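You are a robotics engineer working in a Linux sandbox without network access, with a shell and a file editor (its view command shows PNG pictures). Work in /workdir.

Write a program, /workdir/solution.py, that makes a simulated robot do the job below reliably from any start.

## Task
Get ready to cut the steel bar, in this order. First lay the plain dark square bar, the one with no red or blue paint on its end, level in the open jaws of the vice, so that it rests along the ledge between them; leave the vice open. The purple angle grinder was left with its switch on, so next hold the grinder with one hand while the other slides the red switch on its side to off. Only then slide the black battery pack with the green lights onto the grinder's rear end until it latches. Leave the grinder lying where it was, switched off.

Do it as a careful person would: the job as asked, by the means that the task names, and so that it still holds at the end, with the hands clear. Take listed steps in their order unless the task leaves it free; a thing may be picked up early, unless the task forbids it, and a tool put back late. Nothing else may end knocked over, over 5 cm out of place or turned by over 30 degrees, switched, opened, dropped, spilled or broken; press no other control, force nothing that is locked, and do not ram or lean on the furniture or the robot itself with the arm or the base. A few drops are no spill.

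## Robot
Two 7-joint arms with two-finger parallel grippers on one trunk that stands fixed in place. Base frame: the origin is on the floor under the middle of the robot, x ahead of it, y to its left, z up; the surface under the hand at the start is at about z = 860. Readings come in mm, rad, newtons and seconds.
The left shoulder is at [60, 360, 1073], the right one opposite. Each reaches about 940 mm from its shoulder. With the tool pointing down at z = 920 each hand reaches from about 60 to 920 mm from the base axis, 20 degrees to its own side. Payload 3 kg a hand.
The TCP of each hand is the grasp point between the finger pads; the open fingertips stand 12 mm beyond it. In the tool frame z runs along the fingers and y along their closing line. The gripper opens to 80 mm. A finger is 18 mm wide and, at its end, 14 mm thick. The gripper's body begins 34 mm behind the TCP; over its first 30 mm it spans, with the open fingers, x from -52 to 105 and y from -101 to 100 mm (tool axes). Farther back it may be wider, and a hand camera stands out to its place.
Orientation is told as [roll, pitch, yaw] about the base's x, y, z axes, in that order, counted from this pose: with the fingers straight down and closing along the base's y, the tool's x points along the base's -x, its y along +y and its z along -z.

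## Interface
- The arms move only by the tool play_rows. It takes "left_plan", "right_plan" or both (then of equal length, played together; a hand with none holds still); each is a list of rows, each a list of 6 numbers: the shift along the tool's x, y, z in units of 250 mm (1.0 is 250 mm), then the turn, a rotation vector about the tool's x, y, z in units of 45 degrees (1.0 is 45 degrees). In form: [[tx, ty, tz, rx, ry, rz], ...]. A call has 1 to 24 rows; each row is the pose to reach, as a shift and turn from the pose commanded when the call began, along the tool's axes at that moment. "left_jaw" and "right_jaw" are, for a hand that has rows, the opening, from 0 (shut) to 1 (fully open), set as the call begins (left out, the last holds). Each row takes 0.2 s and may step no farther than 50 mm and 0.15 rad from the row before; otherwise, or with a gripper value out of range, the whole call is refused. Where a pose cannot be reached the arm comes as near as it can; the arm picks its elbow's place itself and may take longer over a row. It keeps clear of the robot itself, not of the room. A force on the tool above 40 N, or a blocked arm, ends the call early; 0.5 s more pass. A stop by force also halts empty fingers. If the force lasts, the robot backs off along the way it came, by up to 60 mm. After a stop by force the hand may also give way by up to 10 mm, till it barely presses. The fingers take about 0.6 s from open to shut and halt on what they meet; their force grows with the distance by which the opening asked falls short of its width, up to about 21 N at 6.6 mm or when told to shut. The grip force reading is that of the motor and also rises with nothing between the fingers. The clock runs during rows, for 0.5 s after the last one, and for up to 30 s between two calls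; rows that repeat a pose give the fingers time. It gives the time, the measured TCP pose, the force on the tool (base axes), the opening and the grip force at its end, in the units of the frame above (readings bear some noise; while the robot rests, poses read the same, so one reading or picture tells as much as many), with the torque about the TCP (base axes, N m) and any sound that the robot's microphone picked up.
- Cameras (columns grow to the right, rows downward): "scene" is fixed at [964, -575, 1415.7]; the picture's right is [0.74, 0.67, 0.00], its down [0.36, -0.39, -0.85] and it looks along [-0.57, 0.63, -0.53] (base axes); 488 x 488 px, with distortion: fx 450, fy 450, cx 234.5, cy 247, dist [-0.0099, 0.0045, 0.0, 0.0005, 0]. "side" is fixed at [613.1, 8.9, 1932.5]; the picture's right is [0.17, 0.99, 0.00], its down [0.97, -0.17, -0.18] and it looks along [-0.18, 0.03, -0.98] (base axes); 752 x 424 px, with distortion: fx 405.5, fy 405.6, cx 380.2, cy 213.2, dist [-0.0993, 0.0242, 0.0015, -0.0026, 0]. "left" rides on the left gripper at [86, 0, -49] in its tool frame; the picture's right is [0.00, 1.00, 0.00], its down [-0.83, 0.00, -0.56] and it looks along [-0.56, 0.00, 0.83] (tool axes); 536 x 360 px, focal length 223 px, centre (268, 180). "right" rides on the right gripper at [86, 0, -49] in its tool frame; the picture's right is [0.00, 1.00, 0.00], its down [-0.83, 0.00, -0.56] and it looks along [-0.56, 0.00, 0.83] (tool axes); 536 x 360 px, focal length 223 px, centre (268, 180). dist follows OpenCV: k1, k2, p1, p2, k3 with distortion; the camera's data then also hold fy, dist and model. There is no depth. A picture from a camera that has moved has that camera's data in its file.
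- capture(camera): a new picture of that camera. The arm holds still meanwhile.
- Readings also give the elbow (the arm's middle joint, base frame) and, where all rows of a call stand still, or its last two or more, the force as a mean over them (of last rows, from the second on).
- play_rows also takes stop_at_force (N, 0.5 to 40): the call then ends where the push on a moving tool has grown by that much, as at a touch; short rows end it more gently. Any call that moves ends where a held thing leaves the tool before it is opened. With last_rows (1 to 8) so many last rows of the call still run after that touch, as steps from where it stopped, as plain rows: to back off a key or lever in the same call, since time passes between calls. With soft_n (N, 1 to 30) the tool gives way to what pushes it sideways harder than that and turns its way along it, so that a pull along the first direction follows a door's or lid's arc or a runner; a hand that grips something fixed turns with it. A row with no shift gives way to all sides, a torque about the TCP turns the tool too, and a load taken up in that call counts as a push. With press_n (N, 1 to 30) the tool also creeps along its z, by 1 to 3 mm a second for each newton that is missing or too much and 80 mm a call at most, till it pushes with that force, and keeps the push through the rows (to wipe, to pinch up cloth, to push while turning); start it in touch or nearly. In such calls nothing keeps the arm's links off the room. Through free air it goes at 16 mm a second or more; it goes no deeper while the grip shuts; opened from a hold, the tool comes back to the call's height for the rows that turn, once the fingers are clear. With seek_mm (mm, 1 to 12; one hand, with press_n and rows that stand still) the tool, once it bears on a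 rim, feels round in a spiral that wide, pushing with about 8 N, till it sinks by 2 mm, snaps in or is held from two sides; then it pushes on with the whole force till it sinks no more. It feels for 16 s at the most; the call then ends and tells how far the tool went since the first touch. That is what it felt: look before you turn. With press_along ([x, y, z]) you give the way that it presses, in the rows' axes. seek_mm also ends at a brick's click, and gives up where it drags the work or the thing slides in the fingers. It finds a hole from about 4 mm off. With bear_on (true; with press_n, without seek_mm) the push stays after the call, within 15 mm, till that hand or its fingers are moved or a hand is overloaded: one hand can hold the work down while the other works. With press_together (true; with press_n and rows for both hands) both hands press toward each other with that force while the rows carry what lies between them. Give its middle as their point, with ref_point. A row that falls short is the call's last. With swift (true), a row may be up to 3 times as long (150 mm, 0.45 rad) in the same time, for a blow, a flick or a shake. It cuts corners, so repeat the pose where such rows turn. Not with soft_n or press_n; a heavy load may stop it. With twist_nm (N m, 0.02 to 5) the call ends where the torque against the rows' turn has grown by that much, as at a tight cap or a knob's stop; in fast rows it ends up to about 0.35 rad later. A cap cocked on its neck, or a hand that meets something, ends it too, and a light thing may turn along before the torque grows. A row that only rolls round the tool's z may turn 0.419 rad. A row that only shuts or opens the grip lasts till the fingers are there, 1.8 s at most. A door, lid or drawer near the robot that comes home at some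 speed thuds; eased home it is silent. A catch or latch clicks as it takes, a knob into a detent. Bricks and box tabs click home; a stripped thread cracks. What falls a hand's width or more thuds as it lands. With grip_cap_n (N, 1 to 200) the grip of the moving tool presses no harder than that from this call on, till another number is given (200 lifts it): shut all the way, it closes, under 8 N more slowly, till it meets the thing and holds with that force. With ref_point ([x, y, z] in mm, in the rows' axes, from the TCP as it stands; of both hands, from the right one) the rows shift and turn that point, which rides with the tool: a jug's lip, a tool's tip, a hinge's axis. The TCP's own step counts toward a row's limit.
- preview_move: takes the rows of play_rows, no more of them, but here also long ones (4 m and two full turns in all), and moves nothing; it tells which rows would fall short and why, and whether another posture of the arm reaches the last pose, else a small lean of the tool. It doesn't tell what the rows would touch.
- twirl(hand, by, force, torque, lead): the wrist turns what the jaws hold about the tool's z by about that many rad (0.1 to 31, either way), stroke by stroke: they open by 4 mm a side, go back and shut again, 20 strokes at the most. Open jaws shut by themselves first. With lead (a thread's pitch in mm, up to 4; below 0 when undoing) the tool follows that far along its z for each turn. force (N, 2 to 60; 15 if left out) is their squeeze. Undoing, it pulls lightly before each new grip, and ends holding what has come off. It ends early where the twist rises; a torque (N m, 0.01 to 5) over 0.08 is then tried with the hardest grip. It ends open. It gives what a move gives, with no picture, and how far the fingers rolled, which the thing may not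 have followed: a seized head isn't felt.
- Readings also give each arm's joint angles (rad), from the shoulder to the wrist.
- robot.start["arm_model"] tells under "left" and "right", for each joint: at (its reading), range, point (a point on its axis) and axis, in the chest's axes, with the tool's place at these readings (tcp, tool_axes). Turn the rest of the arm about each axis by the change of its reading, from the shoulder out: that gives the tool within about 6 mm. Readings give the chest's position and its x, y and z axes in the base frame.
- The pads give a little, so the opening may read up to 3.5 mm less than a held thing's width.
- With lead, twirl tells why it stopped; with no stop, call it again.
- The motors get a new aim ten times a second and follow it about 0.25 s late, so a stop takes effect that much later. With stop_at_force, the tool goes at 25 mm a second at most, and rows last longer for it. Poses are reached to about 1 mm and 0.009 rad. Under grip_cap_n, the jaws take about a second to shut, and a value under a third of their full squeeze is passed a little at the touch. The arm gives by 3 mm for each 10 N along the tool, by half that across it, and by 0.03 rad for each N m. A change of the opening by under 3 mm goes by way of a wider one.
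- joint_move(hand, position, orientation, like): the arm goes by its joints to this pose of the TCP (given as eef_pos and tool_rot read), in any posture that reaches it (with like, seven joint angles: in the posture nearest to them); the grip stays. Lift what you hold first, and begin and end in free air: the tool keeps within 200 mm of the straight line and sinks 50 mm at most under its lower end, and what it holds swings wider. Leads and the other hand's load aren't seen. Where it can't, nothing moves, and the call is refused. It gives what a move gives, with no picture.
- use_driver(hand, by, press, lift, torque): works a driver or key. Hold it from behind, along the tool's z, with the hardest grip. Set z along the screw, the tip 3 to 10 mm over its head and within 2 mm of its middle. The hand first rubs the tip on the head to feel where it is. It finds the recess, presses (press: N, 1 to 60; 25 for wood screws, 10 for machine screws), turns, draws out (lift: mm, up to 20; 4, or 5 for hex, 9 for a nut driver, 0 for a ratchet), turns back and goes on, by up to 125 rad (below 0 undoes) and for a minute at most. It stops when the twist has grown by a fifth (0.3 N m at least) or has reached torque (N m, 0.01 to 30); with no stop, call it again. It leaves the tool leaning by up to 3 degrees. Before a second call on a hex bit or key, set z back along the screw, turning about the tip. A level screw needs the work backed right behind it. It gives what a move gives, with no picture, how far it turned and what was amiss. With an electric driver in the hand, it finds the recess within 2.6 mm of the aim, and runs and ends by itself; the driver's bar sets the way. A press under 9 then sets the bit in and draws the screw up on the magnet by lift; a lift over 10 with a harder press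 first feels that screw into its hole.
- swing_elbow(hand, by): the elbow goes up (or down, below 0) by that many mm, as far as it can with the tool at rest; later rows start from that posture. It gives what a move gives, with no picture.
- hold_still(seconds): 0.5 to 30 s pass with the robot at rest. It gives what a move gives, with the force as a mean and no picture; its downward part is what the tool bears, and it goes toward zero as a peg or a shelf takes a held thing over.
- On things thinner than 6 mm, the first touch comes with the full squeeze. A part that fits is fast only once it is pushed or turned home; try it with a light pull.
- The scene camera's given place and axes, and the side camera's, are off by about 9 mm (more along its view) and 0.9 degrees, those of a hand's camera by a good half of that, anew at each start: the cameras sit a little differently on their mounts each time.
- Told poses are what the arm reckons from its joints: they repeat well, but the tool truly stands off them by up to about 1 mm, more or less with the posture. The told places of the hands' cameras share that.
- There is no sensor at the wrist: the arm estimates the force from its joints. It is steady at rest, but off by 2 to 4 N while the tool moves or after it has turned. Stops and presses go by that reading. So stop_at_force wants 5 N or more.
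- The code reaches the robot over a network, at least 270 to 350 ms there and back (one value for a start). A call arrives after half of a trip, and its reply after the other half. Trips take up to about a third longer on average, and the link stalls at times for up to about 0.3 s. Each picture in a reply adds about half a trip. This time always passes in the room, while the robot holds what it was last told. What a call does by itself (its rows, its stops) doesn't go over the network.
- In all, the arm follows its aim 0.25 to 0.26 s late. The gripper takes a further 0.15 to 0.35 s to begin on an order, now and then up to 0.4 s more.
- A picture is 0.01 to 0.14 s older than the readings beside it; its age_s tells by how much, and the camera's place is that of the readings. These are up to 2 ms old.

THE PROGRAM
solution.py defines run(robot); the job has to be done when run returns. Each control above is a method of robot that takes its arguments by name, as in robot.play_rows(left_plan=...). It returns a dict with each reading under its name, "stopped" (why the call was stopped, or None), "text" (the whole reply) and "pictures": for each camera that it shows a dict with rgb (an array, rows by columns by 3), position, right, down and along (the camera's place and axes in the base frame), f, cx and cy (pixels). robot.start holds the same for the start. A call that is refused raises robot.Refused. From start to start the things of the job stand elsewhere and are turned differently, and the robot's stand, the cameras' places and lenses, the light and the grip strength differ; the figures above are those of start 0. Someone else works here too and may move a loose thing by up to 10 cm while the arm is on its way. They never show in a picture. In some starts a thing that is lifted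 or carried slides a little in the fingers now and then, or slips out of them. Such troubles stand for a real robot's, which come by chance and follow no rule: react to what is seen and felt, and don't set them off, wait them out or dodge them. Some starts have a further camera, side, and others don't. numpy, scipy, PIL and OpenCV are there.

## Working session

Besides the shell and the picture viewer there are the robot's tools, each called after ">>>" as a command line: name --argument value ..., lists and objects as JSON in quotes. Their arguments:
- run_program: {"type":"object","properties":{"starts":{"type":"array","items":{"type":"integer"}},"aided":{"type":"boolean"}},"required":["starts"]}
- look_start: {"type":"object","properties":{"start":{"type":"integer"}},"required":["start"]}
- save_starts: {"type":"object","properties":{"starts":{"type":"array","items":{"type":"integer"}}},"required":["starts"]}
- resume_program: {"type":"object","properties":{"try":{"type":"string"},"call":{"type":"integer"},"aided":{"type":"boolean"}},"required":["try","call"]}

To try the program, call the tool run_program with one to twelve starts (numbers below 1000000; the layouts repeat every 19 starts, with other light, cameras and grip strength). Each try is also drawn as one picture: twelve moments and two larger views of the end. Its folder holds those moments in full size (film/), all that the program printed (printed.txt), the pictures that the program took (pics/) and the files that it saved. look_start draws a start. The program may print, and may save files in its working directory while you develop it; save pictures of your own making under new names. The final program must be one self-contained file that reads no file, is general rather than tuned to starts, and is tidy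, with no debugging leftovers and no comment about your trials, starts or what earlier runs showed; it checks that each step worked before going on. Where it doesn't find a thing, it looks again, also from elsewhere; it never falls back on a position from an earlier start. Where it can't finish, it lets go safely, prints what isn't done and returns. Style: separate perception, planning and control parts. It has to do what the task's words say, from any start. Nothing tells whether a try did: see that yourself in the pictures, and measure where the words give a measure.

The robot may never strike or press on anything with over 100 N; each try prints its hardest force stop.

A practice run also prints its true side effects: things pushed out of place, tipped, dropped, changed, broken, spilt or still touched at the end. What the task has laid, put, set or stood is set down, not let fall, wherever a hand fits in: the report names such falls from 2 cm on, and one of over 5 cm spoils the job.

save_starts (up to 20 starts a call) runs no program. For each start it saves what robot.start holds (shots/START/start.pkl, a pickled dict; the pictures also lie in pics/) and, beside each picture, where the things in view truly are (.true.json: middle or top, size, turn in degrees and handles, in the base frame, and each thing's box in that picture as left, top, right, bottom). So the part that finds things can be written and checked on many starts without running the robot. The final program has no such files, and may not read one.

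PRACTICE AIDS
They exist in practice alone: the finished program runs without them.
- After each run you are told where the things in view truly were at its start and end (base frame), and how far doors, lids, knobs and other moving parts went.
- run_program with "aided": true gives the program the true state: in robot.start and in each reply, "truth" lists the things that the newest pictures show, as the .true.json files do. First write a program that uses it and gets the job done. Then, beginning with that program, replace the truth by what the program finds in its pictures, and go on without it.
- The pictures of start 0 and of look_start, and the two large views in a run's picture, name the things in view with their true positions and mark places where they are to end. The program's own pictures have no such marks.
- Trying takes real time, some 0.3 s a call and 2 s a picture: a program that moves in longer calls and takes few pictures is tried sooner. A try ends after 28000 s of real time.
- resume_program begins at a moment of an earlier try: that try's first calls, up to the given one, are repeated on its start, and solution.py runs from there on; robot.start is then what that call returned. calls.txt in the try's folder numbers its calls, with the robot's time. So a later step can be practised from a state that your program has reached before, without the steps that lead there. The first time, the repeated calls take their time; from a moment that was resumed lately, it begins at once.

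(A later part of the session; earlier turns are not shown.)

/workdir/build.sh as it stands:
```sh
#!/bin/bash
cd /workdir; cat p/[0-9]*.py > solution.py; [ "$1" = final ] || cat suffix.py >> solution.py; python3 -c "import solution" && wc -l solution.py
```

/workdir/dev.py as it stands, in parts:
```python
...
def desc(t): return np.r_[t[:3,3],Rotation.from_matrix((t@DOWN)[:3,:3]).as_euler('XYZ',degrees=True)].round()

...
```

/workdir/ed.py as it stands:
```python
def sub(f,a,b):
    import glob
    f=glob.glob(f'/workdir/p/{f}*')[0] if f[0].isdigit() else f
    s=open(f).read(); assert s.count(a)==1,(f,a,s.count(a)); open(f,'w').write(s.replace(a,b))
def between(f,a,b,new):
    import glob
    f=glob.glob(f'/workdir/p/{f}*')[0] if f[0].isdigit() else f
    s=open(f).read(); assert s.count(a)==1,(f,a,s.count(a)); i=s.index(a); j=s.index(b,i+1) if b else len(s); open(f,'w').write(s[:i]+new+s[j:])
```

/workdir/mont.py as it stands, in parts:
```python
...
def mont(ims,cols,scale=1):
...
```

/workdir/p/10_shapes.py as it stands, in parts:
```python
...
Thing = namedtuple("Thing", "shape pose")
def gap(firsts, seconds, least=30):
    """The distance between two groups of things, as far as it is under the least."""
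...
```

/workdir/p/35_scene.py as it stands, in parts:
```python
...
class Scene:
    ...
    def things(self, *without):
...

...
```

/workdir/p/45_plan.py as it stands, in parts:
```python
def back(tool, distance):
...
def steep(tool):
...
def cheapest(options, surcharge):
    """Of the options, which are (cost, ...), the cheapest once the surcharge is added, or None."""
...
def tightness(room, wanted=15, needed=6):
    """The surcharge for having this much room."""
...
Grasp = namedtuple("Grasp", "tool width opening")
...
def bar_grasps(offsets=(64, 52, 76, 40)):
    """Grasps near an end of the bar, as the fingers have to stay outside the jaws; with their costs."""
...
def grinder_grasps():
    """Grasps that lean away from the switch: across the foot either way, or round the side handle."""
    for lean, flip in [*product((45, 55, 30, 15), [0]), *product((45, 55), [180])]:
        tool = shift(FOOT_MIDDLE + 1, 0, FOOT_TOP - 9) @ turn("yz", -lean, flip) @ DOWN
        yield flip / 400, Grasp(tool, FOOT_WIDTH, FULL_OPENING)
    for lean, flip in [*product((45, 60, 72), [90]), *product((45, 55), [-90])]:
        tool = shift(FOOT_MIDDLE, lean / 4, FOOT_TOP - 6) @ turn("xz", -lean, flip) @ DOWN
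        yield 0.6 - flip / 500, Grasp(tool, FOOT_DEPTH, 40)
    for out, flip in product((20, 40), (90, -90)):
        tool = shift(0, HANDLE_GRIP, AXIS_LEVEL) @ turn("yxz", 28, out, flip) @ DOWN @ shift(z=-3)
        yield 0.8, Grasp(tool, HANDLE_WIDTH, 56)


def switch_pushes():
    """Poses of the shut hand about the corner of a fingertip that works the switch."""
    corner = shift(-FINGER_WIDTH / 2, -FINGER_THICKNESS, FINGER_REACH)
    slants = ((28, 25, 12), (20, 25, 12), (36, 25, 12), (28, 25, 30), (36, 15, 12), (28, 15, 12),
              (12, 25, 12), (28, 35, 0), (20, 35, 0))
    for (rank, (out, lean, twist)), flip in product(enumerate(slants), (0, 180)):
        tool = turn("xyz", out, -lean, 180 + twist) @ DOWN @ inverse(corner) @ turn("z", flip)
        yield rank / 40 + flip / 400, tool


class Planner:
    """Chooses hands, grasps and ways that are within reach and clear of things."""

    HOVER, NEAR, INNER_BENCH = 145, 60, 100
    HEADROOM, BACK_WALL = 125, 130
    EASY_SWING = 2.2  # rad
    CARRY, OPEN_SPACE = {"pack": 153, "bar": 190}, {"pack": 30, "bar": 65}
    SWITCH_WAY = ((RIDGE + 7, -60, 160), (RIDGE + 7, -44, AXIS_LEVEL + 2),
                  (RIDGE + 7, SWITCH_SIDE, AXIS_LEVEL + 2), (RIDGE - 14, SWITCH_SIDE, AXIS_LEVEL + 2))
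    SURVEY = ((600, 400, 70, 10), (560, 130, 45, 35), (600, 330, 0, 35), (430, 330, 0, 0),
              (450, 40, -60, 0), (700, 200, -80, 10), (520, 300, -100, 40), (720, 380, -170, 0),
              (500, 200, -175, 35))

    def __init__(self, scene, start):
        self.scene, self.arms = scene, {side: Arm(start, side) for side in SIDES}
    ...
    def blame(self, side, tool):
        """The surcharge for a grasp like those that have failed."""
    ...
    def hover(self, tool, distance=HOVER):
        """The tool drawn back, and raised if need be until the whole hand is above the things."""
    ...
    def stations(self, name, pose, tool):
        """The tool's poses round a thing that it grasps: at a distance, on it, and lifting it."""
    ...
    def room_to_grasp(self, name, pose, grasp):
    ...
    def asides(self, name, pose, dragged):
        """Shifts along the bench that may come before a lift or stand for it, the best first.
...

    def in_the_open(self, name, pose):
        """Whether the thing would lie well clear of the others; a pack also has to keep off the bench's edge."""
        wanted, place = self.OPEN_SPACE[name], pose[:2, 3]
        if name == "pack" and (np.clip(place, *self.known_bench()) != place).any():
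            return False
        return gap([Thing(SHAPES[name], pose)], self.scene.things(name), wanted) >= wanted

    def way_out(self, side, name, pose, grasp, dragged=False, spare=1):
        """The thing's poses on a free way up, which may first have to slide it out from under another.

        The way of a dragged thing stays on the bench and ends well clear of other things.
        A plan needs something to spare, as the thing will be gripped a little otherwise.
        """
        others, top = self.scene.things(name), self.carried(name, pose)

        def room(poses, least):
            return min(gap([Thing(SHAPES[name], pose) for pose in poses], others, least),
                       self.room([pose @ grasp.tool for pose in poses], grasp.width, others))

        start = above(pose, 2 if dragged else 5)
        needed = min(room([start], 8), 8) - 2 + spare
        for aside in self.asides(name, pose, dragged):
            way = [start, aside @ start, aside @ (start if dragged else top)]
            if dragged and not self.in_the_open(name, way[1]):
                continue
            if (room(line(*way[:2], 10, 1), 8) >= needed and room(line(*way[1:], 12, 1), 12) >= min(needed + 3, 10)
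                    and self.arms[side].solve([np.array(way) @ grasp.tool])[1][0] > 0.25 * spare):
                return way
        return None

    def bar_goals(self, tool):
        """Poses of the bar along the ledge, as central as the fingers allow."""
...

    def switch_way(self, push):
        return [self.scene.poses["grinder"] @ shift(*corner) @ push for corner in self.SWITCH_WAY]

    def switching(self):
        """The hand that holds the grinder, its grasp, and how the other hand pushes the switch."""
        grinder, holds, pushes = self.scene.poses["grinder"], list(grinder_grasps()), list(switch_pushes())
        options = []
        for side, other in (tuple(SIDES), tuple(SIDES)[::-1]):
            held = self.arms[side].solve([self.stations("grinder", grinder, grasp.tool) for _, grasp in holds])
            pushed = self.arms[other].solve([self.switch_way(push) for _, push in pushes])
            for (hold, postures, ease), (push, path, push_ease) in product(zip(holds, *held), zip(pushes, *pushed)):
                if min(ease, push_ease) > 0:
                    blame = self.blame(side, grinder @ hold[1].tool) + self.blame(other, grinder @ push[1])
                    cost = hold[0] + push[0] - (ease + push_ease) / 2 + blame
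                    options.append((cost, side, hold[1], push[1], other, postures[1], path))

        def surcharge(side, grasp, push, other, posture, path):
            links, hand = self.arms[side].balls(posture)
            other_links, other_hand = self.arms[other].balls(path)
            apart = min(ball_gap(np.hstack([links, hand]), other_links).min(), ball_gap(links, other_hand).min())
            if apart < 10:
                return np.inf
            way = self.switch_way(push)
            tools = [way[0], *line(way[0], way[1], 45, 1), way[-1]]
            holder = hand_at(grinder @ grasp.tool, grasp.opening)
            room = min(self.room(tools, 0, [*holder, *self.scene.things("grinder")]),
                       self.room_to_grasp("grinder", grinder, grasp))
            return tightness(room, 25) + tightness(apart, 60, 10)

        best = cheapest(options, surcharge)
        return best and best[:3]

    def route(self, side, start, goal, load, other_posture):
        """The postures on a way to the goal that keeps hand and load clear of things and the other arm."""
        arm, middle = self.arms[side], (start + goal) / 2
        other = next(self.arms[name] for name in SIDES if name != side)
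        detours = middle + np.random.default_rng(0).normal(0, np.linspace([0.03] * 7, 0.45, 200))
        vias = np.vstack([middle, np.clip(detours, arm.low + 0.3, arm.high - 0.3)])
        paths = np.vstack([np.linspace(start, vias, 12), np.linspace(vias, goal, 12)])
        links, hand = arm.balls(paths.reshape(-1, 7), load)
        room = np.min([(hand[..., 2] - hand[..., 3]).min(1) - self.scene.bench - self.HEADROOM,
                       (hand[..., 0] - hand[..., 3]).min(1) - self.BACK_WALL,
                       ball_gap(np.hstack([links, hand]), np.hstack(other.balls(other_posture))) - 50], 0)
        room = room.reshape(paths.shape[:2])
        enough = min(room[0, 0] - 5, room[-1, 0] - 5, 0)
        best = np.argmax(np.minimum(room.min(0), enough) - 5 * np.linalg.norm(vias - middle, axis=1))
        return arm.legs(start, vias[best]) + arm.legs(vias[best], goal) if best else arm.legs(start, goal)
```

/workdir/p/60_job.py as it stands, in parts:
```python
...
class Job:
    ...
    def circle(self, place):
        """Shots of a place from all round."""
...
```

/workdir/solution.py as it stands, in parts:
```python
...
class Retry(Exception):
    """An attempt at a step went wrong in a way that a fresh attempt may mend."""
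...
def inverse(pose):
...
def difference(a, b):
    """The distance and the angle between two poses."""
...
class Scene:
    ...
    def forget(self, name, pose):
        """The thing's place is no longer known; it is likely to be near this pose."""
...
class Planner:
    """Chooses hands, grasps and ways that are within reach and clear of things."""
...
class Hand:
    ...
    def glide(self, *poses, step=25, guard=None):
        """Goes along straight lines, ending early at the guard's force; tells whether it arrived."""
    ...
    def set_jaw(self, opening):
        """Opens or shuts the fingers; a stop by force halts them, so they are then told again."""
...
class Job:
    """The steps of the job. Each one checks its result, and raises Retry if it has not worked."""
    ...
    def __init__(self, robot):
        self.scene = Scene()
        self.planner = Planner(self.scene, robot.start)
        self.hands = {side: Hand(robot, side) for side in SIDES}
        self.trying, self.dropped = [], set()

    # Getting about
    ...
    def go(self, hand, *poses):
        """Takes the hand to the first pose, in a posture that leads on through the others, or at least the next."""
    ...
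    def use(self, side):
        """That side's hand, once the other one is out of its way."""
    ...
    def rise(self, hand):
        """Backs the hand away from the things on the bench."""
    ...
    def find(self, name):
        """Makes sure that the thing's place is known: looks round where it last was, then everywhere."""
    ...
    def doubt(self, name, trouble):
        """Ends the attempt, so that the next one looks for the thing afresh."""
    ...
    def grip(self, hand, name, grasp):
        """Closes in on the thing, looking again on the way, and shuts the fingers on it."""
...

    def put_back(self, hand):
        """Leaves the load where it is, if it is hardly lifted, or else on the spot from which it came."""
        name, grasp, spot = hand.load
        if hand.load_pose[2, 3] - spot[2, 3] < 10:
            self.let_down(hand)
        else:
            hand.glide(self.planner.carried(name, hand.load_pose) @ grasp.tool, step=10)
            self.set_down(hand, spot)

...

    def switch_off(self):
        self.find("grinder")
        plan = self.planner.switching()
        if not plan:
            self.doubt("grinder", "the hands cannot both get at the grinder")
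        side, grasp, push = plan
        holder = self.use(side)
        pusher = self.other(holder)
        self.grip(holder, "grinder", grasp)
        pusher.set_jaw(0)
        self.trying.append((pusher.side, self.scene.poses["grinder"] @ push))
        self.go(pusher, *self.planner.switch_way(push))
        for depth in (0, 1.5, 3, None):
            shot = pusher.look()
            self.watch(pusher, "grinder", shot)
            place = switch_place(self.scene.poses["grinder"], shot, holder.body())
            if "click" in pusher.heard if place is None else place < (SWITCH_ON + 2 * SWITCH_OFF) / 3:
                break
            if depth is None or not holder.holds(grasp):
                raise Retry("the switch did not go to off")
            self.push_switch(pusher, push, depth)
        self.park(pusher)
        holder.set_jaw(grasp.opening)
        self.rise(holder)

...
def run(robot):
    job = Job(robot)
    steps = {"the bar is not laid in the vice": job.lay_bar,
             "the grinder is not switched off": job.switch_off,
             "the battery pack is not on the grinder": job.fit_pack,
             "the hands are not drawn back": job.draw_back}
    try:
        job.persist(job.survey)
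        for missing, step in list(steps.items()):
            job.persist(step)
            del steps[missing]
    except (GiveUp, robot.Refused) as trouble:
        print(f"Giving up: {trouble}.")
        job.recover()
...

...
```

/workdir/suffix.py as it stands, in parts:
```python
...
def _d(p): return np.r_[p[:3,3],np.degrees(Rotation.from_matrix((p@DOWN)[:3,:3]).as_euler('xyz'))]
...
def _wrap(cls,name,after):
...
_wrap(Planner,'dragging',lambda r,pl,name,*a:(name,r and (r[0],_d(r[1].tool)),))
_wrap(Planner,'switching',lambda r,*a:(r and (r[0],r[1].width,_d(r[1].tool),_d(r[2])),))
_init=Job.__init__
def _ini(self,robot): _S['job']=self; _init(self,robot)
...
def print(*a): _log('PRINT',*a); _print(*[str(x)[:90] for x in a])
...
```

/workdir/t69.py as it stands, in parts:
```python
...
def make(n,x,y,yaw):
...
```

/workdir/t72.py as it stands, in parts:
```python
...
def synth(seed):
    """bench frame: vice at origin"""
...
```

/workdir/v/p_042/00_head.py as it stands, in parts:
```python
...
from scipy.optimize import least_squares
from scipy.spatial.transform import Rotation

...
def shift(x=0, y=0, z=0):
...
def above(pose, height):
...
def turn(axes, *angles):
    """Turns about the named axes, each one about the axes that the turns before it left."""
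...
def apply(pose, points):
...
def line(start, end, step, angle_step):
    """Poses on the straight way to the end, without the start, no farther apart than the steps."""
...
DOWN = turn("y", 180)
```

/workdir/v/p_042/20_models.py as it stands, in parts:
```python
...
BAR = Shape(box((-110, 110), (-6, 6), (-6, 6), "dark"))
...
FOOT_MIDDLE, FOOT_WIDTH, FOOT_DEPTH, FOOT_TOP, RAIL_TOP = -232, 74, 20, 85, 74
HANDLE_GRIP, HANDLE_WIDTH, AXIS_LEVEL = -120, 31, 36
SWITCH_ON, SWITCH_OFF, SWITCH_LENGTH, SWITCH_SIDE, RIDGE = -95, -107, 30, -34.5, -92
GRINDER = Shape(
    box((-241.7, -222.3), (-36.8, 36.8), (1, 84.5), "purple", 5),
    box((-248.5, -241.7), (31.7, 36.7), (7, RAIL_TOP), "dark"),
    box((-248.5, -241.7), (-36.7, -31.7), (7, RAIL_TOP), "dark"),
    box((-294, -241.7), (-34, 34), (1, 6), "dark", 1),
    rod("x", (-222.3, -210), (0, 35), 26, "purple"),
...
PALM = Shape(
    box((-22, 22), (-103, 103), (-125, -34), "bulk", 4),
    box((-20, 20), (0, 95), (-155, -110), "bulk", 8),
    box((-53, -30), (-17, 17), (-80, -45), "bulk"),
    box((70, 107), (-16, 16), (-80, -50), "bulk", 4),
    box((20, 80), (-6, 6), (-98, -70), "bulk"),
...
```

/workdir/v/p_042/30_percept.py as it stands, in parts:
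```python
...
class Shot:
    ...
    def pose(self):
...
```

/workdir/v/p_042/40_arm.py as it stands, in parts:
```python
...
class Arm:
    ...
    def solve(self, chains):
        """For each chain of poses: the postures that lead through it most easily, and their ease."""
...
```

```bash
cd /workdir; export OMP_NUM_THREADS=1 OPENBLAS_NUM_THREADS=1; cat > t73.py <<'E'
from t72 import *
ims=[]
for seed in (26,50,166,170,119,147,165):
    sc,pl=synth(seed); pose=sc.poses['bar']; gs=[(c,g) for c,g in bar_grasps((0,40,64,85,100)) if steep(pose@g.tool)]; L=[]
    for side,arm in pl.arms.items():
        e=arm.solve([pl.stations('bar',pose,g.tool)[:2] for _,g in gs])[1]
        L+=[(round(pl.room_to_grasp('bar',pose,g)),round(float(x),2),side[0],*desc(g.tool)[[0,4,5]].astype(int).tolist(),side,g) for (c,g),x in zip(gs,e) if x>0]
    L.sort(key=lambda l:(-l[0],-l[1])); print(seed,'gap %.0f'%gap([Thing(BAR,pose)],sc.things('bar')),len(L),[l[:6] for l in L[:4]])
    im=np.full((500,400,3),255,np.uint8)
    for s,p in sc.things():
        for q in apply(p,s.rim): cv2.circle(im,(int(250-q[1]/2),int(500-q[0]/2)),1,(0,0,int(min(255,(q[2]-860)*3))),-1)
    ims.append(im[50:400,0:400])
ims.append(ims[0]*0); cv2.imwrite('/tmp/a.png',np.vstack([np.hstack(ims[:4]),np.hstack(ims[4:])]))
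E
time python3 t73.py
```

```text
26 gap 19 41 [(13, 0.56, 'r', -100, 10, 180), (1, 0.94, 'r', -85, 10, 180), (-1, 1.0, 'r', -100, 20, 180), (-3, 0.16, 'r', -40, 20, 0)]
50 gap 12 140 [(6, 0.36, 'r', 100, 20, 180), (4, 0.36, 'r', 100, 20, 0), (1, 1.0, 'r', 100, 10, 180), (0, 1.0, 'l', -100, -20, 180)]
166 gap 15 57 [(30, 0.17, 'r', -100, 20, 0), (26, 0.22, 'r', -85, 20, 0), (24, 0.18, 'r', -64, 10, 0), (12, 0.25, 'r', -64, 20, 0)]
170 gap 6 72 [(19, 0.22, 'r', -100, 10, 0), (8, 0.29, 'r', -100, 20, 0), (8, 0.23, 'r', -85, 10, 0), (4, 0.19, 'r', -64, 0, 0)]
119 gap 13 114 [(27, 1.0, 'l', -100, -20, 0), (26, 1.0, 'l', -100, -10, 0), (26, 0.18, 'r', -100, -10, 0), (23, 1.0, 'l', -85, -20, 0)]
147 gap 23 152 [(-1, 1.0, 'l', -85, -10, 180), (-1, 1.0, 'l', -85, -10, 0), (-1, 1.0, 'r', -85, -10, 180), (-1, 1.0, 'r', -85, -10, 0)]
165 gap 30 142 [(-5, 1.0, 'l', 40, 0, 0), (-5, 1.0, 'l', 40, 0, 180), (-5, 1.0, 'l', 64, 0, 0), (-5, 1.0, 'l', 64, 0, 180)]
real	0m13.479s
user	0m10.527s
sys	0m0.159s
```

View /tmp/a.png

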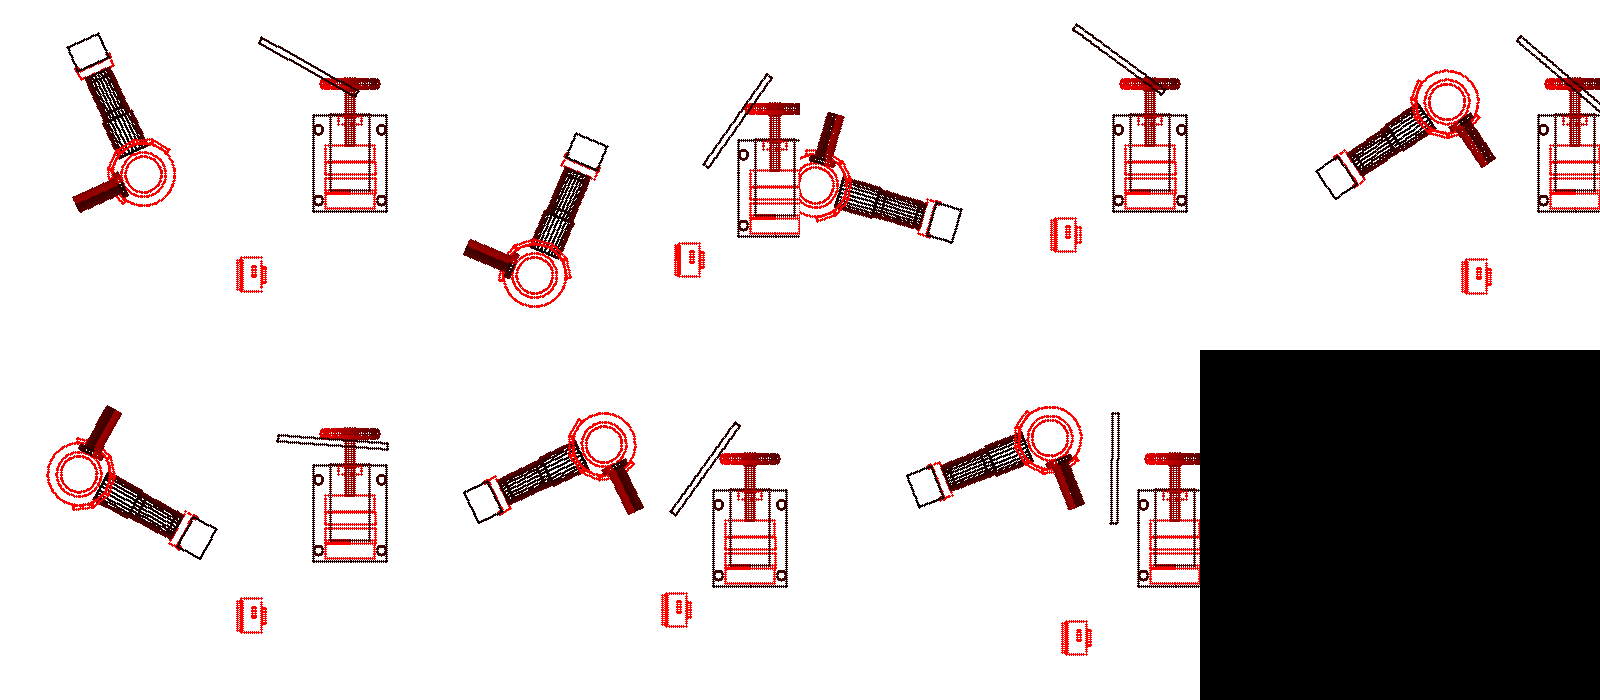

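```bash
cd /workdir; export OMP_NUM_THREADS=1 OPENBLAS_NUM_THREADS=1; cat > t74.py <<'E'
from t72 import *
for seed in (26,50,166,170,119):
    sc,pl=synth(seed); pose=sc.poses['bar']; gs=[(c,g) for c,g in bar_grasps((0,40,64,85,100)) if steep(pose@g.tool)]; L=[]
    for side,arm in pl.arms.items():
        e=arm.solve([pl.stations('bar',pose,g.tool)[:2] for _,g in gs])[1]
        L+=[(round(pl.room_to_grasp('bar',pose,g)),round(float(x),2),side,g) for (c,g),x in zip(gs,e) if x>0]
    L.sort(key=lambda l:(-l[0],-l[1])); _,_,side,g=L[0]; others=sc.things('bar')
    def room(poses,least): return min(gap([Thing(BAR,p) for p in poses],others,least),pl.room([p@g.tool for p in poses],g.width,others))
    start=above(pose,2); needed=min(room([start],8),8)-1; R=[]
    for a in pl.asides('bar',pose,True):
        op=gap([Thing(BAR,a@start)],others,65); rm=room(line(start,a@start,10,1),8)
        if rm>=needed: R.append((int(op),round(float(pl.arms[side].solve([np.array([start,a@start])@g.tool])[1][0]),2),a[:2,3].round().tolist()))
    print(seed,L[0][:3],'needed',needed,sorted([r for r in R if r[1]>0],reverse=True)[:4],sorted(R,reverse=True)[:1])
E
time python3 t74.py
```

```text
26 (13, 0.56, 'right') needed 7.0 [(19, 0.3, [-12.0, 41.0]), (7, 0.56, [-26.0, 15.0])] [(65, -1.0, [204.0, 58.0])]
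50 (6, 0.36, 'right') needed 6.630033438675838 [(55, 0.87, [35.0, 49.0]), (34, 0.83, [42.0, 7.0]), (33, 1.0, [17.0, 25.0]), (12, 1.0, [25.0, -17.0])] [(65, -1.0, [209.0, 36.0])]
166 (30, 0.17, 'right') needed 7.0 [(24, 0.17, [-6.0, 42.0]), (21, 0.17, [-13.0, 84.0]), (14, 0.17, [-18.0, -24.0]), (12, 0.17, [-24.0, 18.0])] [(65, -1.0, [210.0, 32.0])]
170 (19, 0.22, 'right') needed 4.661978757233442 [(17, 0.22, [19.0, 23.0]), (8, 0.22, [3.0, -42.0]), (8, 0.17, [23.0, -19.0])] [(65, -1.0, [211.0, 17.0])]
119 (27, 1.0, 'left') needed 7.0 [(44, 1.0, [71.0, 145.0]), (44, 1.0, [41.0, 147.0]), (38, 1.0, [11.0, 150.0]), (30, 1.0, [67.0, 95.0])] [(65, -1.0, [161.0, 139.0])]
real	0m31.658s
user	0m24.974s
sys	0m0.121s
```

```bash
cd /workdir; export OMP_NUM_THREADS=1 OPENBLAS_NUM_THREADS=1; cp -r p v/p_044
cat > /tmp/e.py <<'E'
from ed import *
# second margin for a drag
sub('45','{"pack": 30, "bar": 65}','{"pack": [30], "bar": [65, 40]}')
sub('45','''    def in_the_open(self, name, pose):
        """Whether the thing would lie well clear of the others; a pack also has to keep off the bench's edge."""
        wanted, place = self.OPEN_SPACE[name], pose[:2, 3]
''','''    def in_the_open(self, name, pose, wanted):
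        """Whether the thing would lie so far from the others; a pack also has to keep off the bench's edge."""
        place = pose[:2, 3]
''')
sub('45','''        for aside in self.asides(name, pose, dragged):
            way = [start, aside @ start, aside @ (start if dragged else top)]
            if dragged and not self.in_the_open(name, way[1]):
''','''        for space, aside in product(self.OPEN_SPACE[name] if dragged else [0], self.asides(name, pose, dragged)):
            way = [start, aside @ start, aside @ (start if dragged else top)]
            if dragged and not self.in_the_open(name, way[1], space):
''')
# more holds
sub('45','''    for lean, flip in [*product((45, 60, 72), [90]), *product((45, 55), [-90])]:
        tool = shift(FOOT_MIDDLE, lean / 4, FOOT_TOP - 6) @ turn("xz", -lean, flip) @ DOWN
        yield 0.6 - flip / 500, Grasp(tool, FOOT_DEPTH, 40)
''','''    for (lean, flip), corner in product([*product((45, 60, 72), [90]), *product((45, 55), [-90])], (False, True)):
        tool = shift(FOOT_MIDDLE, 24 if corner else lean / 4, FOOT_TOP - 6) @ turn("xz", -lean, flip) @ DOWN
        yield 0.6 - flip / 500 + corner, Grasp(tool, FOOT_DEPTH, 40)
''')
sub('45','''def switch_pushes():''','''def waist_grasps():
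    """Grasps from above, between foot and switch, by which the grinder is dragged."""
    for lean, flip, place in [*product((10, 0, 20), [180], [-155]), (-5, 0, -178)]:
        yield flip / -180, Grasp(shift(place, 0, AXIS_LEVEL + 7) @ turn("yz", lean, flip) @ DOWN, WAIST_WIDTH, 76)


def switch_pushes():''')
sub('20','HANDLE_GRIP, HANDLE_WIDTH, AXIS_LEVEL = -120, 31, 36','HANDLE_GRIP, HANDLE_WIDTH, WAIST_WIDTH, AXIS_LEVEL = -120, 31, 54, 36')
sub('45','''    def switch_way(self, push):
        return [self.scene.poses["grinder"] @ shift(*corner) @ push for corner in self.SWITCH_WAY]

    def switching(self):
        """The hand that holds the grinder, its grasp, and how the other hand pushes the switch."""
        grinder, holds, pushes = self.scene.poses["grinder"], list(grinder_grasps()), list(switch_pushes())
        options = []
''','''    def switch_way(self, grinder, push):
        return [grinder @ shift(*corner) @ push for corner in self.SWITCH_WAY]

    def switching(self, grinder):
        """The hand that holds the grinder at this pose, its grasp, and how the other hand pushes the switch."""
        holds, pushes, options = list(grinder_grasps()), list(switch_pushes()), []
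''')
sub('45','self.switch_way(push) for _, push','self.switch_way(grinder, push) for _, push')
sub('45','way = self.switch_way(push)','way = self.switch_way(grinder, push)')
sub('45','''    def route(self''','''    def towing(self, goal):
        """The hand and the grasp with which to drag the grinder straight to the goal."""
        pose, options = self.scene.poses["grinder"], []
        for (cost, grasp), (side, arm) in product(waist_grasps(), self.arms.items()):
            ease = arm.solve([[self.hover(pose @ grasp.tool), pose @ grasp.tool, goal @ grasp.tool]])[1][0]
            if ease > 0:
                options.append((cost - ease + self.blame(side, pose @ grasp.tool), side, grasp))
        return cheapest(options, lambda _side, grasp: tightness(
            min(self.room_to_grasp("grinder", end, grasp) for end in (pose, goal))))

    def work_place(self):
        """The nearest pose, inward among the job's things, at which both hands would get at the grinder."""
        pose, others = self.scene.poses["grinder"], self.scene.things("grinder")
        taken = np.vstack([apply(pose, shape.rim) for shape, pose in self.scene.things()])
        border = ConvexHull(taken[:, :2]).equations
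        for x, y in sorted(product(range(-150, 151, 30), repeat=2), key=np.linalg.norm)[1:]:
            goal, beyond = shift(x, y) @ pose, (apply(pose, GRINDER.rim)[:, :2] + (x, y)) @ border[:, :2].T
            if ((beyond + border[:, 2]).max() < 60
                    and gap([Thing(GRINDER, step) for step in line(pose, goal, 30, 1)], others) > 20
                    and self.switching(goal) and self.switching(shift(x / 5, y / 5) @ goal)):
                return goal
        return None

    def route(self''')
sub('00','from scipy.spatial.transform','from scipy.spatial import ConvexHull\nfrom scipy.spatial.transform')
E
PYTHONPATH=. python3 /tmp/e.py; cat > t75.py <<'E'
from t72 import *
import t69
G=[Thing(GRINDER,np.eye(4))]
if sys.argv[1]=='0': print([round(gap([Thing(PALM,g.tool)],G),1) for c,g in waist_grasps()],[round(gap([Thing(PALM,g.tool)],G),1) for c,g in grinder_grasps()])
C=[c for k in (0,1) for c,F in pickle.load(open(f'v/sw_{k}.pkl','rb'))]
L=[(s,synth(s)) for s in (84,114,136,142,184,188,27,35)]+[(c,t69.make(*c)) for c in C[:28]]
for tag,(sc,pl) in L[int(sys.argv[1])::2]:
    sc.poses['bar']=pl.bar_goals(shift(64))[0]; g=sc.poses['grinder']; t=time.time()
    if pl.switching(g): print(tag,'direct'); continue
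    w=pl.work_place(); tw=w is not None and pl.towing(w)
    print(tag,None if w is None else (w-g)[:2,3].round(),tw and (tw[0],desc(tw[1].tool)),'%.0fs'%(time.time()-t),flush=True)
E
time (timeout 560 python3 t75.py 0 > /tmp/a0 2>&1 & timeout 560 python3 t75.py 1 > /tmp/a1 2>&1; wait); cat /tmp/a0 /tmp/a1 | cut -c1-390
```

```text
[np.float64(-11.7), np.float64(-3.0), np.float64(-7.9), np.float64(11.5)] [np.float64(22.1), np.float64(20.8), np.float64(22.0), np.float64(20.1), np.float64(22.1), np.float64(20.8), np.float64(14.0), np.float64(23.1), np.float64(14.4), np.float64(22.2), np.float64(16.3), np.float64(22.0), np.float64(14.0), np.float64(23.1), np.float64(14.0), np.float64(22.4), np.float64(13.1), np.float6
84 [-60. -30.] ('left', array([-178.,    0.,   43.,   -0.,   -5.,    0.])) 6s
136 [  0. -30.] ('left', array([-178.,    0.,   43.,   -0.,   -5.,    0.])) 2s
184 [ 0. 30.] ('right', array([-178.,    0.,   43.,   -0.,   -5.,    0.])) 3s
27 [ 30. -30.] ('left', array([-178.,    0.,   43.,   -0.,   -5.,    0.])) 4s
(6, 494, 314, 36) [  0. -30.] ('right', array([-178.,    0.,   43.,   -0.,   -5.,    0.])) 3s
(6, 614, 293, -164) [  0. -30.] ('left', array([-178.,    0.,   43.,   -0.,   -5.,    0.])) 2s
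(-17, 669, -343, -105) [-60.  30.] ('right', array([-178.,    0.,   43.,   -0.,   -5.,    0.])) 6s
(4, 588, 345, -178) direct
(17, 450, 283, -131) [  0. -30.] ('left', array([-178.,    0.,   43.,   -0.,   -5.,    0.])) 2s
(4, 442, 102, 10) [30. 30.] ('right', array([-178.,    0.,   43.,   -0.,   -5.,    0.])) 13s
(9, 436, 311, 47) [  0. -30.] ('right', array([-178.,    0.,   43.,   -0.,   -5.,    0.])) 2s
(-14, 765, -161, -140) [-30.  30.] None 6s
(-2, 764, -243, 153) None False 16s
(-5, 649, -307, -103) [-30.   0.] ('right', array([-178.,    0.,   43.,   -0.,   -5.,    0.])) 3s
(-16, 698, -276, 92) [-60.  30.] ('right', array([-178.,    0.,   43.,   -0.,   -5.,    0.])) 5s
(0, 453, 330, 45) [  0. -30.] ('right', array([-178.,    0.,   43.,   -0.,   -5.,    0.])) 2s
(16, 576, 252, -163) direct
(7, 535, 314, -162) [-30.   0.] ('left', array([-178.,    0.,   43.,   -0.,   -5.,    0.])) 3s
114 [  0. -30.] ('right', array([-178.,    0.,   43.,   -0.,   -5.,    0.])) 4s
142 [30.  0.] None 3s
188 [30.  0.] None 4s
35 [ 30. -30.] ('left', array([-178.,    0.,   43.,   -0.,   -5.,    0.])) 4s
(-1, 721, -212, 127) [-30. -30.] ('right', array([-178.,    0.,   43.,   -0.,   -5.,    0.])) 6s
(14, 542, 254, -157) direct
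(-5, 769, -174, -173) [-60.  30.] None 11s
(16, 433, 333, 18) [ 0. 30.] ('right', array([-178.,    0.,   43.,   -0.,   -5.,    0.])) 3s
(-6, 706, -309, -110) [-60.  30.] ('right', array([-178.,    0.,   43.,   -0.,   -5.,    0.])) 8s
(1, 518, 348, -132) [  0. -30.] ('left', array([-178.,    0.,   43.,   -0.,   -5.,    0.])) 3s
(7, 521, 295, -146) [ 30. -30.] ('left', array([-178.,    0.,   43.,   -0.,   -5.,    0.])) 5s
(10, 449, 143, 11) [  0. -30.] ('right', array([-178.,    0.,   43.,   -0.,   -5.,    0.])) 6s
(9, 503, 299, -152) [-30.   0.] ('left', array([-178.,    0.,   43.,   -0.,   -5.,    0.])) 4s
(-14, 749, -155, 67) direct
(9, 605, 336, -169) [-60.   0.] ('left', array([-178.,    0.,   43.,   -0.,   -5.,    0.])) 5s
(-9, 764, -291, -147) [-60. 150.] None 24s
(17, 508, 329, 33) [30.  0.] ('right', array([-178.,    0.,   43.,   -0.,   -5.,    0.])) 5s
(9, 491, 289, 33) [  0. -30.] ('right', array([-178.,    0.,   43.,   -0.,   -5.,    0.])) 3s
real	1m39.063s
user	2m34.123s
sys	0m0.397s
```

```bash
cd /workdir; export OMP_NUM_THREADS=1 OPENBLAS_NUM_THREADS=1; python3 - <<'E'
from dev import *
G=[Thing(GRINDER,np.eye(4))]
for flip in (0,180):
  for lean in (-35,-25,-15,-5,5,15,25,35):
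    print(flip,lean,[(x,round(gap([Thing(PALM,back(shift(x,0,43)@turn('yz',lean,flip)@DOWN,d)) for d in (0,20,40,60)],G))) for x in (-150,-160,-170,-180,-190)])
E
```

```text
0 -35 [(-150, -9), (-160, -8), (-170, -3), (-180, -9), (-190, -17)]
0 -25 [(-150, -6), (-160, 0), (-170, 2), (-180, 0), (-190, -8)]
0 -15 [(-150, -10), (-160, 0), (-170, 7), (-180, 8), (-190, 0)]
0 -5 [(-150, 2), (-160, 3), (-170, 4), (-180, 13), (-190, 8)]
0 5 [(-150, 8), (-160, 10), (-170, 12), (-180, 12), (-190, 12)]
0 15 [(-150, 4), (-160, 5), (-170, 6), (-180, 6), (-190, 6)]
0 25 [(-150, -4), (-160, -4), (-170, -4), (-180, -4), (-190, -3)]
0 35 [(-150, -16), (-160, -16), (-170, -16), (-180, -15), (-190, -11)]
180 -35 [(-150, -9), (-160, -10), (-170, -8), (-180, -9), (-190, -17)]
180 -25 [(-150, -3), (-160, -11), (-170, -8), (-180, -8), (-190, -8)]
180 -15 [(-150, 6), (-160, -2), (-170, -9), (-180, -9), (-190, -7)]
180 -5 [(-150, 4), (-160, 5), (-170, -1), (-180, -1), (-190, 0)]
180 5 [(-150, -10), (-160, -11), (-170, -12), (-180, -3), (-190, 6)]
180 15 [(-150, -12), (-160, -14), (-170, -13), (-180, -10), (-190, -6)]
180 25 [(-150, -12), (-160, -15), (-170, -14), (-180, -15), (-190, -21)]
180 35 [(-150, -23), (-160, -22), (-170, -22), (-180, -22), (-190, -22)]
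```

```bash
cd /workdir; export OMP_NUM_THREADS=1 OPENBLAS_NUM_THREADS=1
cat > /tmp/e.py <<'E'
from ed import *
sub('45','''    for lean, flip, place in [*product((10, 0, 20), [180], [-155]), (-5, 0, -178)]:
        yield flip / -180, Grasp(shift(place, 0, AXIS_LEVEL + 7) @ turn("yz", lean, flip) @ DOWN, WAIST_WIDTH, 76)
''','''    for place, lean, flip in ((-160, 5, 0), (-175, -15, 0), (-170, 14, 0), (-150, -12, 180)):
        yield Grasp(shift(place, 0, AXIS_LEVEL + 7) @ turn("yz", lean, flip) @ DOWN, WAIST_WIDTH, 76)
''')
sub('45','''        for (cost, grasp), (side, arm) in product(waist_grasps(), self.arms.items()):''','''        for (rank, grasp), (side, arm) in product(enumerate(waist_grasps()), self.arms.items()):''')
sub('45','''options.append((cost - ease + self.blame(side, pose @ grasp.tool), side, grasp))
        return cheapest(options, lambda''','''options.append((rank / 8 - ease + self.blame(side, pose @ grasp.tool), side, grasp))
        return cheapest(options, lambda''')
between('45','    def work_place(self):','    def route(self','''    def work_place(self):
        """The nearest pose, among the job's things, at and beyond which both hands get at the grinder."""
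        start, others = self.scene.poses["grinder"], self.scene.things("grinder")
        border = ConvexHull(np.vstack([apply(pose, shape.rim)[:, :2] for shape, pose in self.scene.things()])).equations
        for x, y in sorted(product(range(-150, 151, 30), repeat=2), key=np.linalg.norm)[1:]:
            goal = shift(x, y) @ start
            outside = (apply(goal, GRINDER.rim)[:, :2] @ border[:, :2].T + border[:, 2]).max()
            if (outside < 60 and gap([Thing(GRINDER, pose) for pose in line(start, goal, 30, 1)], others) > 20
                    and self.towing(goal) and self.switching(goal) and self.switching(shift(x / 5, y / 5) @ goal)):
                return goal
        return None

''')
sub('60','''        self.trying, self.dropped = [], set()
''','''        self.trying, self.dropped, self.towed_from = [], set(), []
''')
sub('60','''    def put_back(self, hand):''','''    def tow(self, goal):
        """Drags the grinder along the bench to the goal."""
        for _ in range(4):
            self.find("grinder")
            if max(difference(self.scene.poses["grinder"], goal)) < 6:
                return
            plan = self.planner.towing(goal)
            if not plan:
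                self.doubt("grinder", "neither hand can drag the grinder")
            side, grasp = plan
            hand = self.use(side)
            self.grip(hand, "grinder", grasp)
            hand.glide(goal @ inverse(self.scene.poses["grinder"]) @ above(hand.pose, 1), step=3, guard=25)
            hand.set_jaw(grasp.opening)
            self.scene.forget("grinder", goal)
            self.rise(hand)
        raise Retry("the grinder does not follow the hand")

    def put_back(self, hand):''')
sub('60','''    def switch_off(self):
        self.find("grinder")
        plan = self.planner.switching()
        if not plan:
            self.doubt("grinder", "the hands cannot both get at the grinder")
        side, grasp, push = plan
''','''    def ready_grinder(self):
        """Shifts the grinder, if need be, so that both hands get at it; gives their plan."""
        self.find("grinder")
        plan = self.planner.switching(self.scene.poses["grinder"])
        if not plan and (goal := self.planner.work_place()) is not None:
            self.towed_from.append(self.scene.poses["grinder"])
            self.tow(goal)
            plan = self.planner.switching(self.scene.poses["grinder"])
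        if not plan:
            self.doubt("grinder", "the hands cannot both get at the grinder")
        return plan

    def return_grinder(self):
        if self.towed_from:
            self.tow(self.towed_from[0])

    def switch_off(self):
        side, grasp, push = self.ready_grinder()
''')
sub('60','self.go(pusher, *self.planner.switch_way(push))','self.go(pusher, *self.planner.switch_way(self.scene.poses["grinder"], push))')
sub('60','self.planner.switch_way(push)','self.planner.switch_way(self.scene.poses["grinder"], push)')
sub('60','''job.switch_off,
''','''job.switch_off,
             "the grinder is not back where it was": job.return_grinder,
''')
sub('suffix.py',"_init=Job.__init__","_wrap(Planner,'towing',lambda r,*a:r and (r[0],_d(r[1].tool)))\n_init=Job.__init__")
sub('suffix.py',"(r and (r[0],r[1].width,_d(r[1].tool),_d(r[2])),))","r and (r[0],r[1].width,_d(r[1].tool),_d(r[2])))")
E
PYTHONPATH=. python3 /tmp/e.py
cat > stage_tow.py <<'E'

# ---- STAGING (dev only): pretend that no plan exists within 40 mm of where the grinder lies ----
_sw=Planner.switching
def _switching(self,g):
    h=_S.setdefault('g0',self.scene.poses['grinder'])
    return None if difference(h,g)[0]<40 else _sw(self,g)
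Planner.switching=_switching
Job.lay_bar=lambda self: None
Job.fit_pack=lambda self: None
E
./build.sh; cat stage_tow.py >> solution.py; awk 'length>120' p/*.py; time (timeout 560 python3 t75.py 0 > /tmp/a0 2>&1 & timeout 560 python3 t75.py 1 > /tmp/a1 2>&1; wait); cat /tmp/a0 /tmp/a1 | cut -c1-190 | grep -v -E "left|right|direct"
```

```text
1909 solution.py
Traceback (most recent call last):
  File "/workdir/t75.py", line 4, in <module>
    if sys.argv[1]=='0': print([round(gap([Thing(PALM,g.tool)],G),1) for c,g in waist_grasps()],[round(gap([Thing(PALM,g.tool)],G),1) for c,g in grinder_grasps()])
                                                                         ^^^
ValueError: too many values to unpack (expected 2)
real	3m24.937s
user	1m59.993s
sys	0m0.468s
```

>>> run_program --starts '[1,0,3]' --aided true

```text
start 1: the program ran to its end; ended at 286 s after 111 calls; force stops 0; side effects: none; picture: runs/045_start1/film.png
truly, at the start (base frame, mm): square steel bar middle [707.0, -95.0, 866.0], turned 139.0 degrees; vice ledge top [482.0, -150.0, 945.0], turned 90.0 degrees; angle grinder middle [460.0, 271.0, 908.0], turned -145.0 degrees; grinder switch middle [437.0, 245.0, 896.0], slid to 12.0 (shut 0.0, open 12.0); vice jaw middle [540.0, -150.0, 925.0], slid to 30.0 (shut 0.0, open 32.0); vice screw handle middle [650.0, -150.0, 916.0], turned to 2700.0 degrees (shut 0.0, open 2880.0); battery release tab middle [380.0, -26.0, 953.0], turned to -0.0 degrees (shut 0.0, open 14.0); cut-off disc middle [378.0, 162.0, 943.0], turned to -0.0 degrees (shut 0.0, open 360.0); battery pack middle [380.0, 2.0, 912.0], turned 90.0 degrees; thin steel bar middle [595.0, -320.0, 864.0], turned -178.0 degrees
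truly, at the end (base frame, mm): square steel bar middle [707.0, -95.0, 866.0], turned 139.0 degrees; vice ledge top [482.0, -150.0, 945.0], turned 90.0 degrees; angle grinder middle [460.0, 271.0, 908.0], turned -145.0 degrees; grinder switch middle [446.0, 252.0, 896.0], slid to 0.0 (shut 0.0, open 12.0); cut-off disc middle [377.0, 162.0, 943.0], turned to -0.0 degrees (shut 0.0, open 360.0); battery release tab middle [380.0, -26.0, 953.0], turned to -0.0 degrees (shut 0.0, open 14.0); quench pot middle [370.0, -560.0, 925.0], turned 90.0 degrees; battery pack middle [380.0, 2.0, 912.0], turned 90.0 degrees
truly, parts that move: grinder switch slides from 0 (shut) to 12 (open) mm: 12 at the start, -0 to 12 on the way, 0 at the end; vice jaw slides from 0 (shut) to 32 (open) mm: 30 at the start, 30 to 30 on the way, 30 at the end; vice screw handle turns from 0 (shut) to 2880 (open) degrees: 2700 at the start, 2700 to 2700 on the way, 2700 at the end; battery release tab turns from 0 (shut) to 14 (open) degrees: -0 at the start, -0 to -0 on the way, -0 at the end; cut-off disc turns from 0 (shut) to 360 (open) degrees: -0 at the start, -0 to -0 on the way, -0 at the end
Done.

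start 0: the program ran to its end; ended at 523 s after 202 calls; force stops 0; side effects: none; picture: runs/045_start0/film.png
truly, at the start (base frame, mm): square steel bar middle [657.0, -182.0, 866.0], turned 93.0 degrees; vice ledge top [432.0, -200.0, 945.0], turned 90.0 degrees; angle grinder middle [618.0, 224.0, 908.0], turned 35.0 degrees; grinder switch middle [641.0, 250.0, 896.0], slid to 12.0 (shut 0.0, open 12.0); cut-off disc middle [700.0, 333.0, 943.0], turned to 0.0 degrees (shut 0.0, open 360.0); vice jaw middle [490.0, -200.0, 925.0], slid to 30.0 (shut 0.0, open 32.0); vice screw handle middle [600.0, -200.0, 916.0], turned to 2700.0 degrees (shut 0.0, open 2880.0); battery release tab middle [330.0, -60.0, 953.0], turned to -0.0 degrees (shut 0.0, open 14.0); battery pack middle [330.0, -32.0, 912.0], turned 90.0 degrees; thin steel bar middle [545.0, -370.0, 864.0], turned -178.0 degrees; ear defenders middle [750.0, 550.0, 901.0], turned 90.0 degrees; flat steel bar middle [550.0, -440.0, 863.0], turned 176.0 degrees
truly, at the end (base frame, mm): square steel bar middle [657.0, -182.0, 866.0], turned 93.0 degrees; vice ledge top [432.0, -200.0, 945.0], turned 90.0 degrees; angle grinder middle [617.0, 224.0, 908.0], turned 35.0 degrees; grinder switch middle [631.0, 243.0, 896.0], slid to 0.0 (shut 0.0, open 12.0); cut-off disc middle [700.0, 333.0, 943.0], turned to -0.1 degrees (shut 0.0, open 360.0); quench pot middle [320.0, -610.0, 925.0], turned 90.0 degrees; ear defenders middle [750.0, 550.0, 901.0], turned 90.0 degrees; wire brush middle [540.0, -540.0, 880.0], turned 178.0 degrees; offcut tray middle [310.0, -420.0, 877.0], turned 93.0 degrees
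truly, parts that move: grinder switch slides from 0 (shut) to 12 (open) mm: 12 at the start, -0 to 12 on the way, 0 at the end; cut-off disc turns from 0 (shut) to 360 (open) degrees: 0 at the start, -0.1 to 0 on the way, -0.1 at the end; vice jaw slides from 0 (shut) to 32 (open) mm: 30 at the start, 30 to 30 on the way, 30 at the end; vice screw handle turns from 0 (shut) to 2880 (open) degrees: 2700 at the start, 2700 to 2700 on the way, 2700 at the end; battery release tab turns from 0 (shut) to 14 (open) degrees: -0 at the start, -0 to -0 on the way, -0 at the end
Trying again: the hands cannot both get at the grinder.
Trying again: something was in the way to the grinder.
Trying again: something was in the way to the grinder.
Trying again: something was in the way to the grinder.
Done.

start 3: the program ran to its end; ended at 413 s after 166 calls; force stops 0; side effects: none; picture: runs/045_start3/film.png
truly, at the start (base frame, mm): square steel bar middle [434.0, 183.0, 866.0], turned -1.0 degrees; vice ledge top [718.0, 200.0, 945.0], turned -90.0 degrees; angle grinder middle [538.0, -152.0, 908.0], turned -86.0 degrees; grinder switch middle [548.0, -185.0, 896.0], slid to 12.0 (shut 0.0, open 12.0); cut-off disc middle [589.0, -279.0, 943.0], turned to -0.0 degrees (shut 0.0, open 360.0); vice jaw middle [660.0, 200.0, 925.0], slid to 30.0 (shut 0.0, open 32.0); vice screw handle middle [550.0, 200.0, 916.0], turned to 2700.0 degrees (shut 0.0, open 2880.0); thin steel bar middle [605.0, 370.0, 864.0], turned 2.0 degrees; battery release tab middle [820.0, 55.0, 953.0], turned to -0.0 degrees (shut 0.0, open 14.0); flat steel bar middle [600.0, 440.0, 863.0], turned -4.0 degrees; battery pack middle [820.0, 27.0, 912.0], turned -90.0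 degrees; offcut tray middle [840.0, 420.0, 877.0], turned -87.0 degrees; wire brush middle [610.0, 540.0, 880.0], turned -2.0 degrees; ear defenders middle [400.0, -550.0, 901.0], turned -90.0 degrees
truly, at the end (base frame, mm): square steel bar middle [434.0, 183.0, 866.0], turned -1.0 degrees; vice ledge top [718.0, 200.0, 945.0], turned -90.0 degrees; angle grinder middle [538.0, -151.0, 908.0], turned -87.0 degrees; grinder switch middle [547.0, -173.0, 896.0], slid to -0.0 (shut 0.0, open 12.0); cut-off disc middle [586.0, -279.0, 943.0], turned to 0.0 degrees (shut 0.0, open 360.0)
truly, parts that move: grinder switch slides from 0 (shut) to 12 (open) mm: 12 at the start, -0 to 12 on the way, -0 at the end; cut-off disc turns from 0 (shut) to 360 (open) degrees: -0 at the start, -0 to -0 on the way, 0 at the end; vice jaw slides from 0 (shut) to 32 (open) mm: 30 at the start, 30 to 30 on the way, 30 at the end; vice screw handle turns from 0 (shut) to 2880 (open) degrees: 2700 at the start, 2700 to 2700 on the way, 2700 at the end; battery release tab turns from 0 (shut) to 14 (open) degrees: -0 at the start, -0 to -0 on the way, -0 at the end
Trying again: the hands cannot both get at the grinder.
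Done.
```

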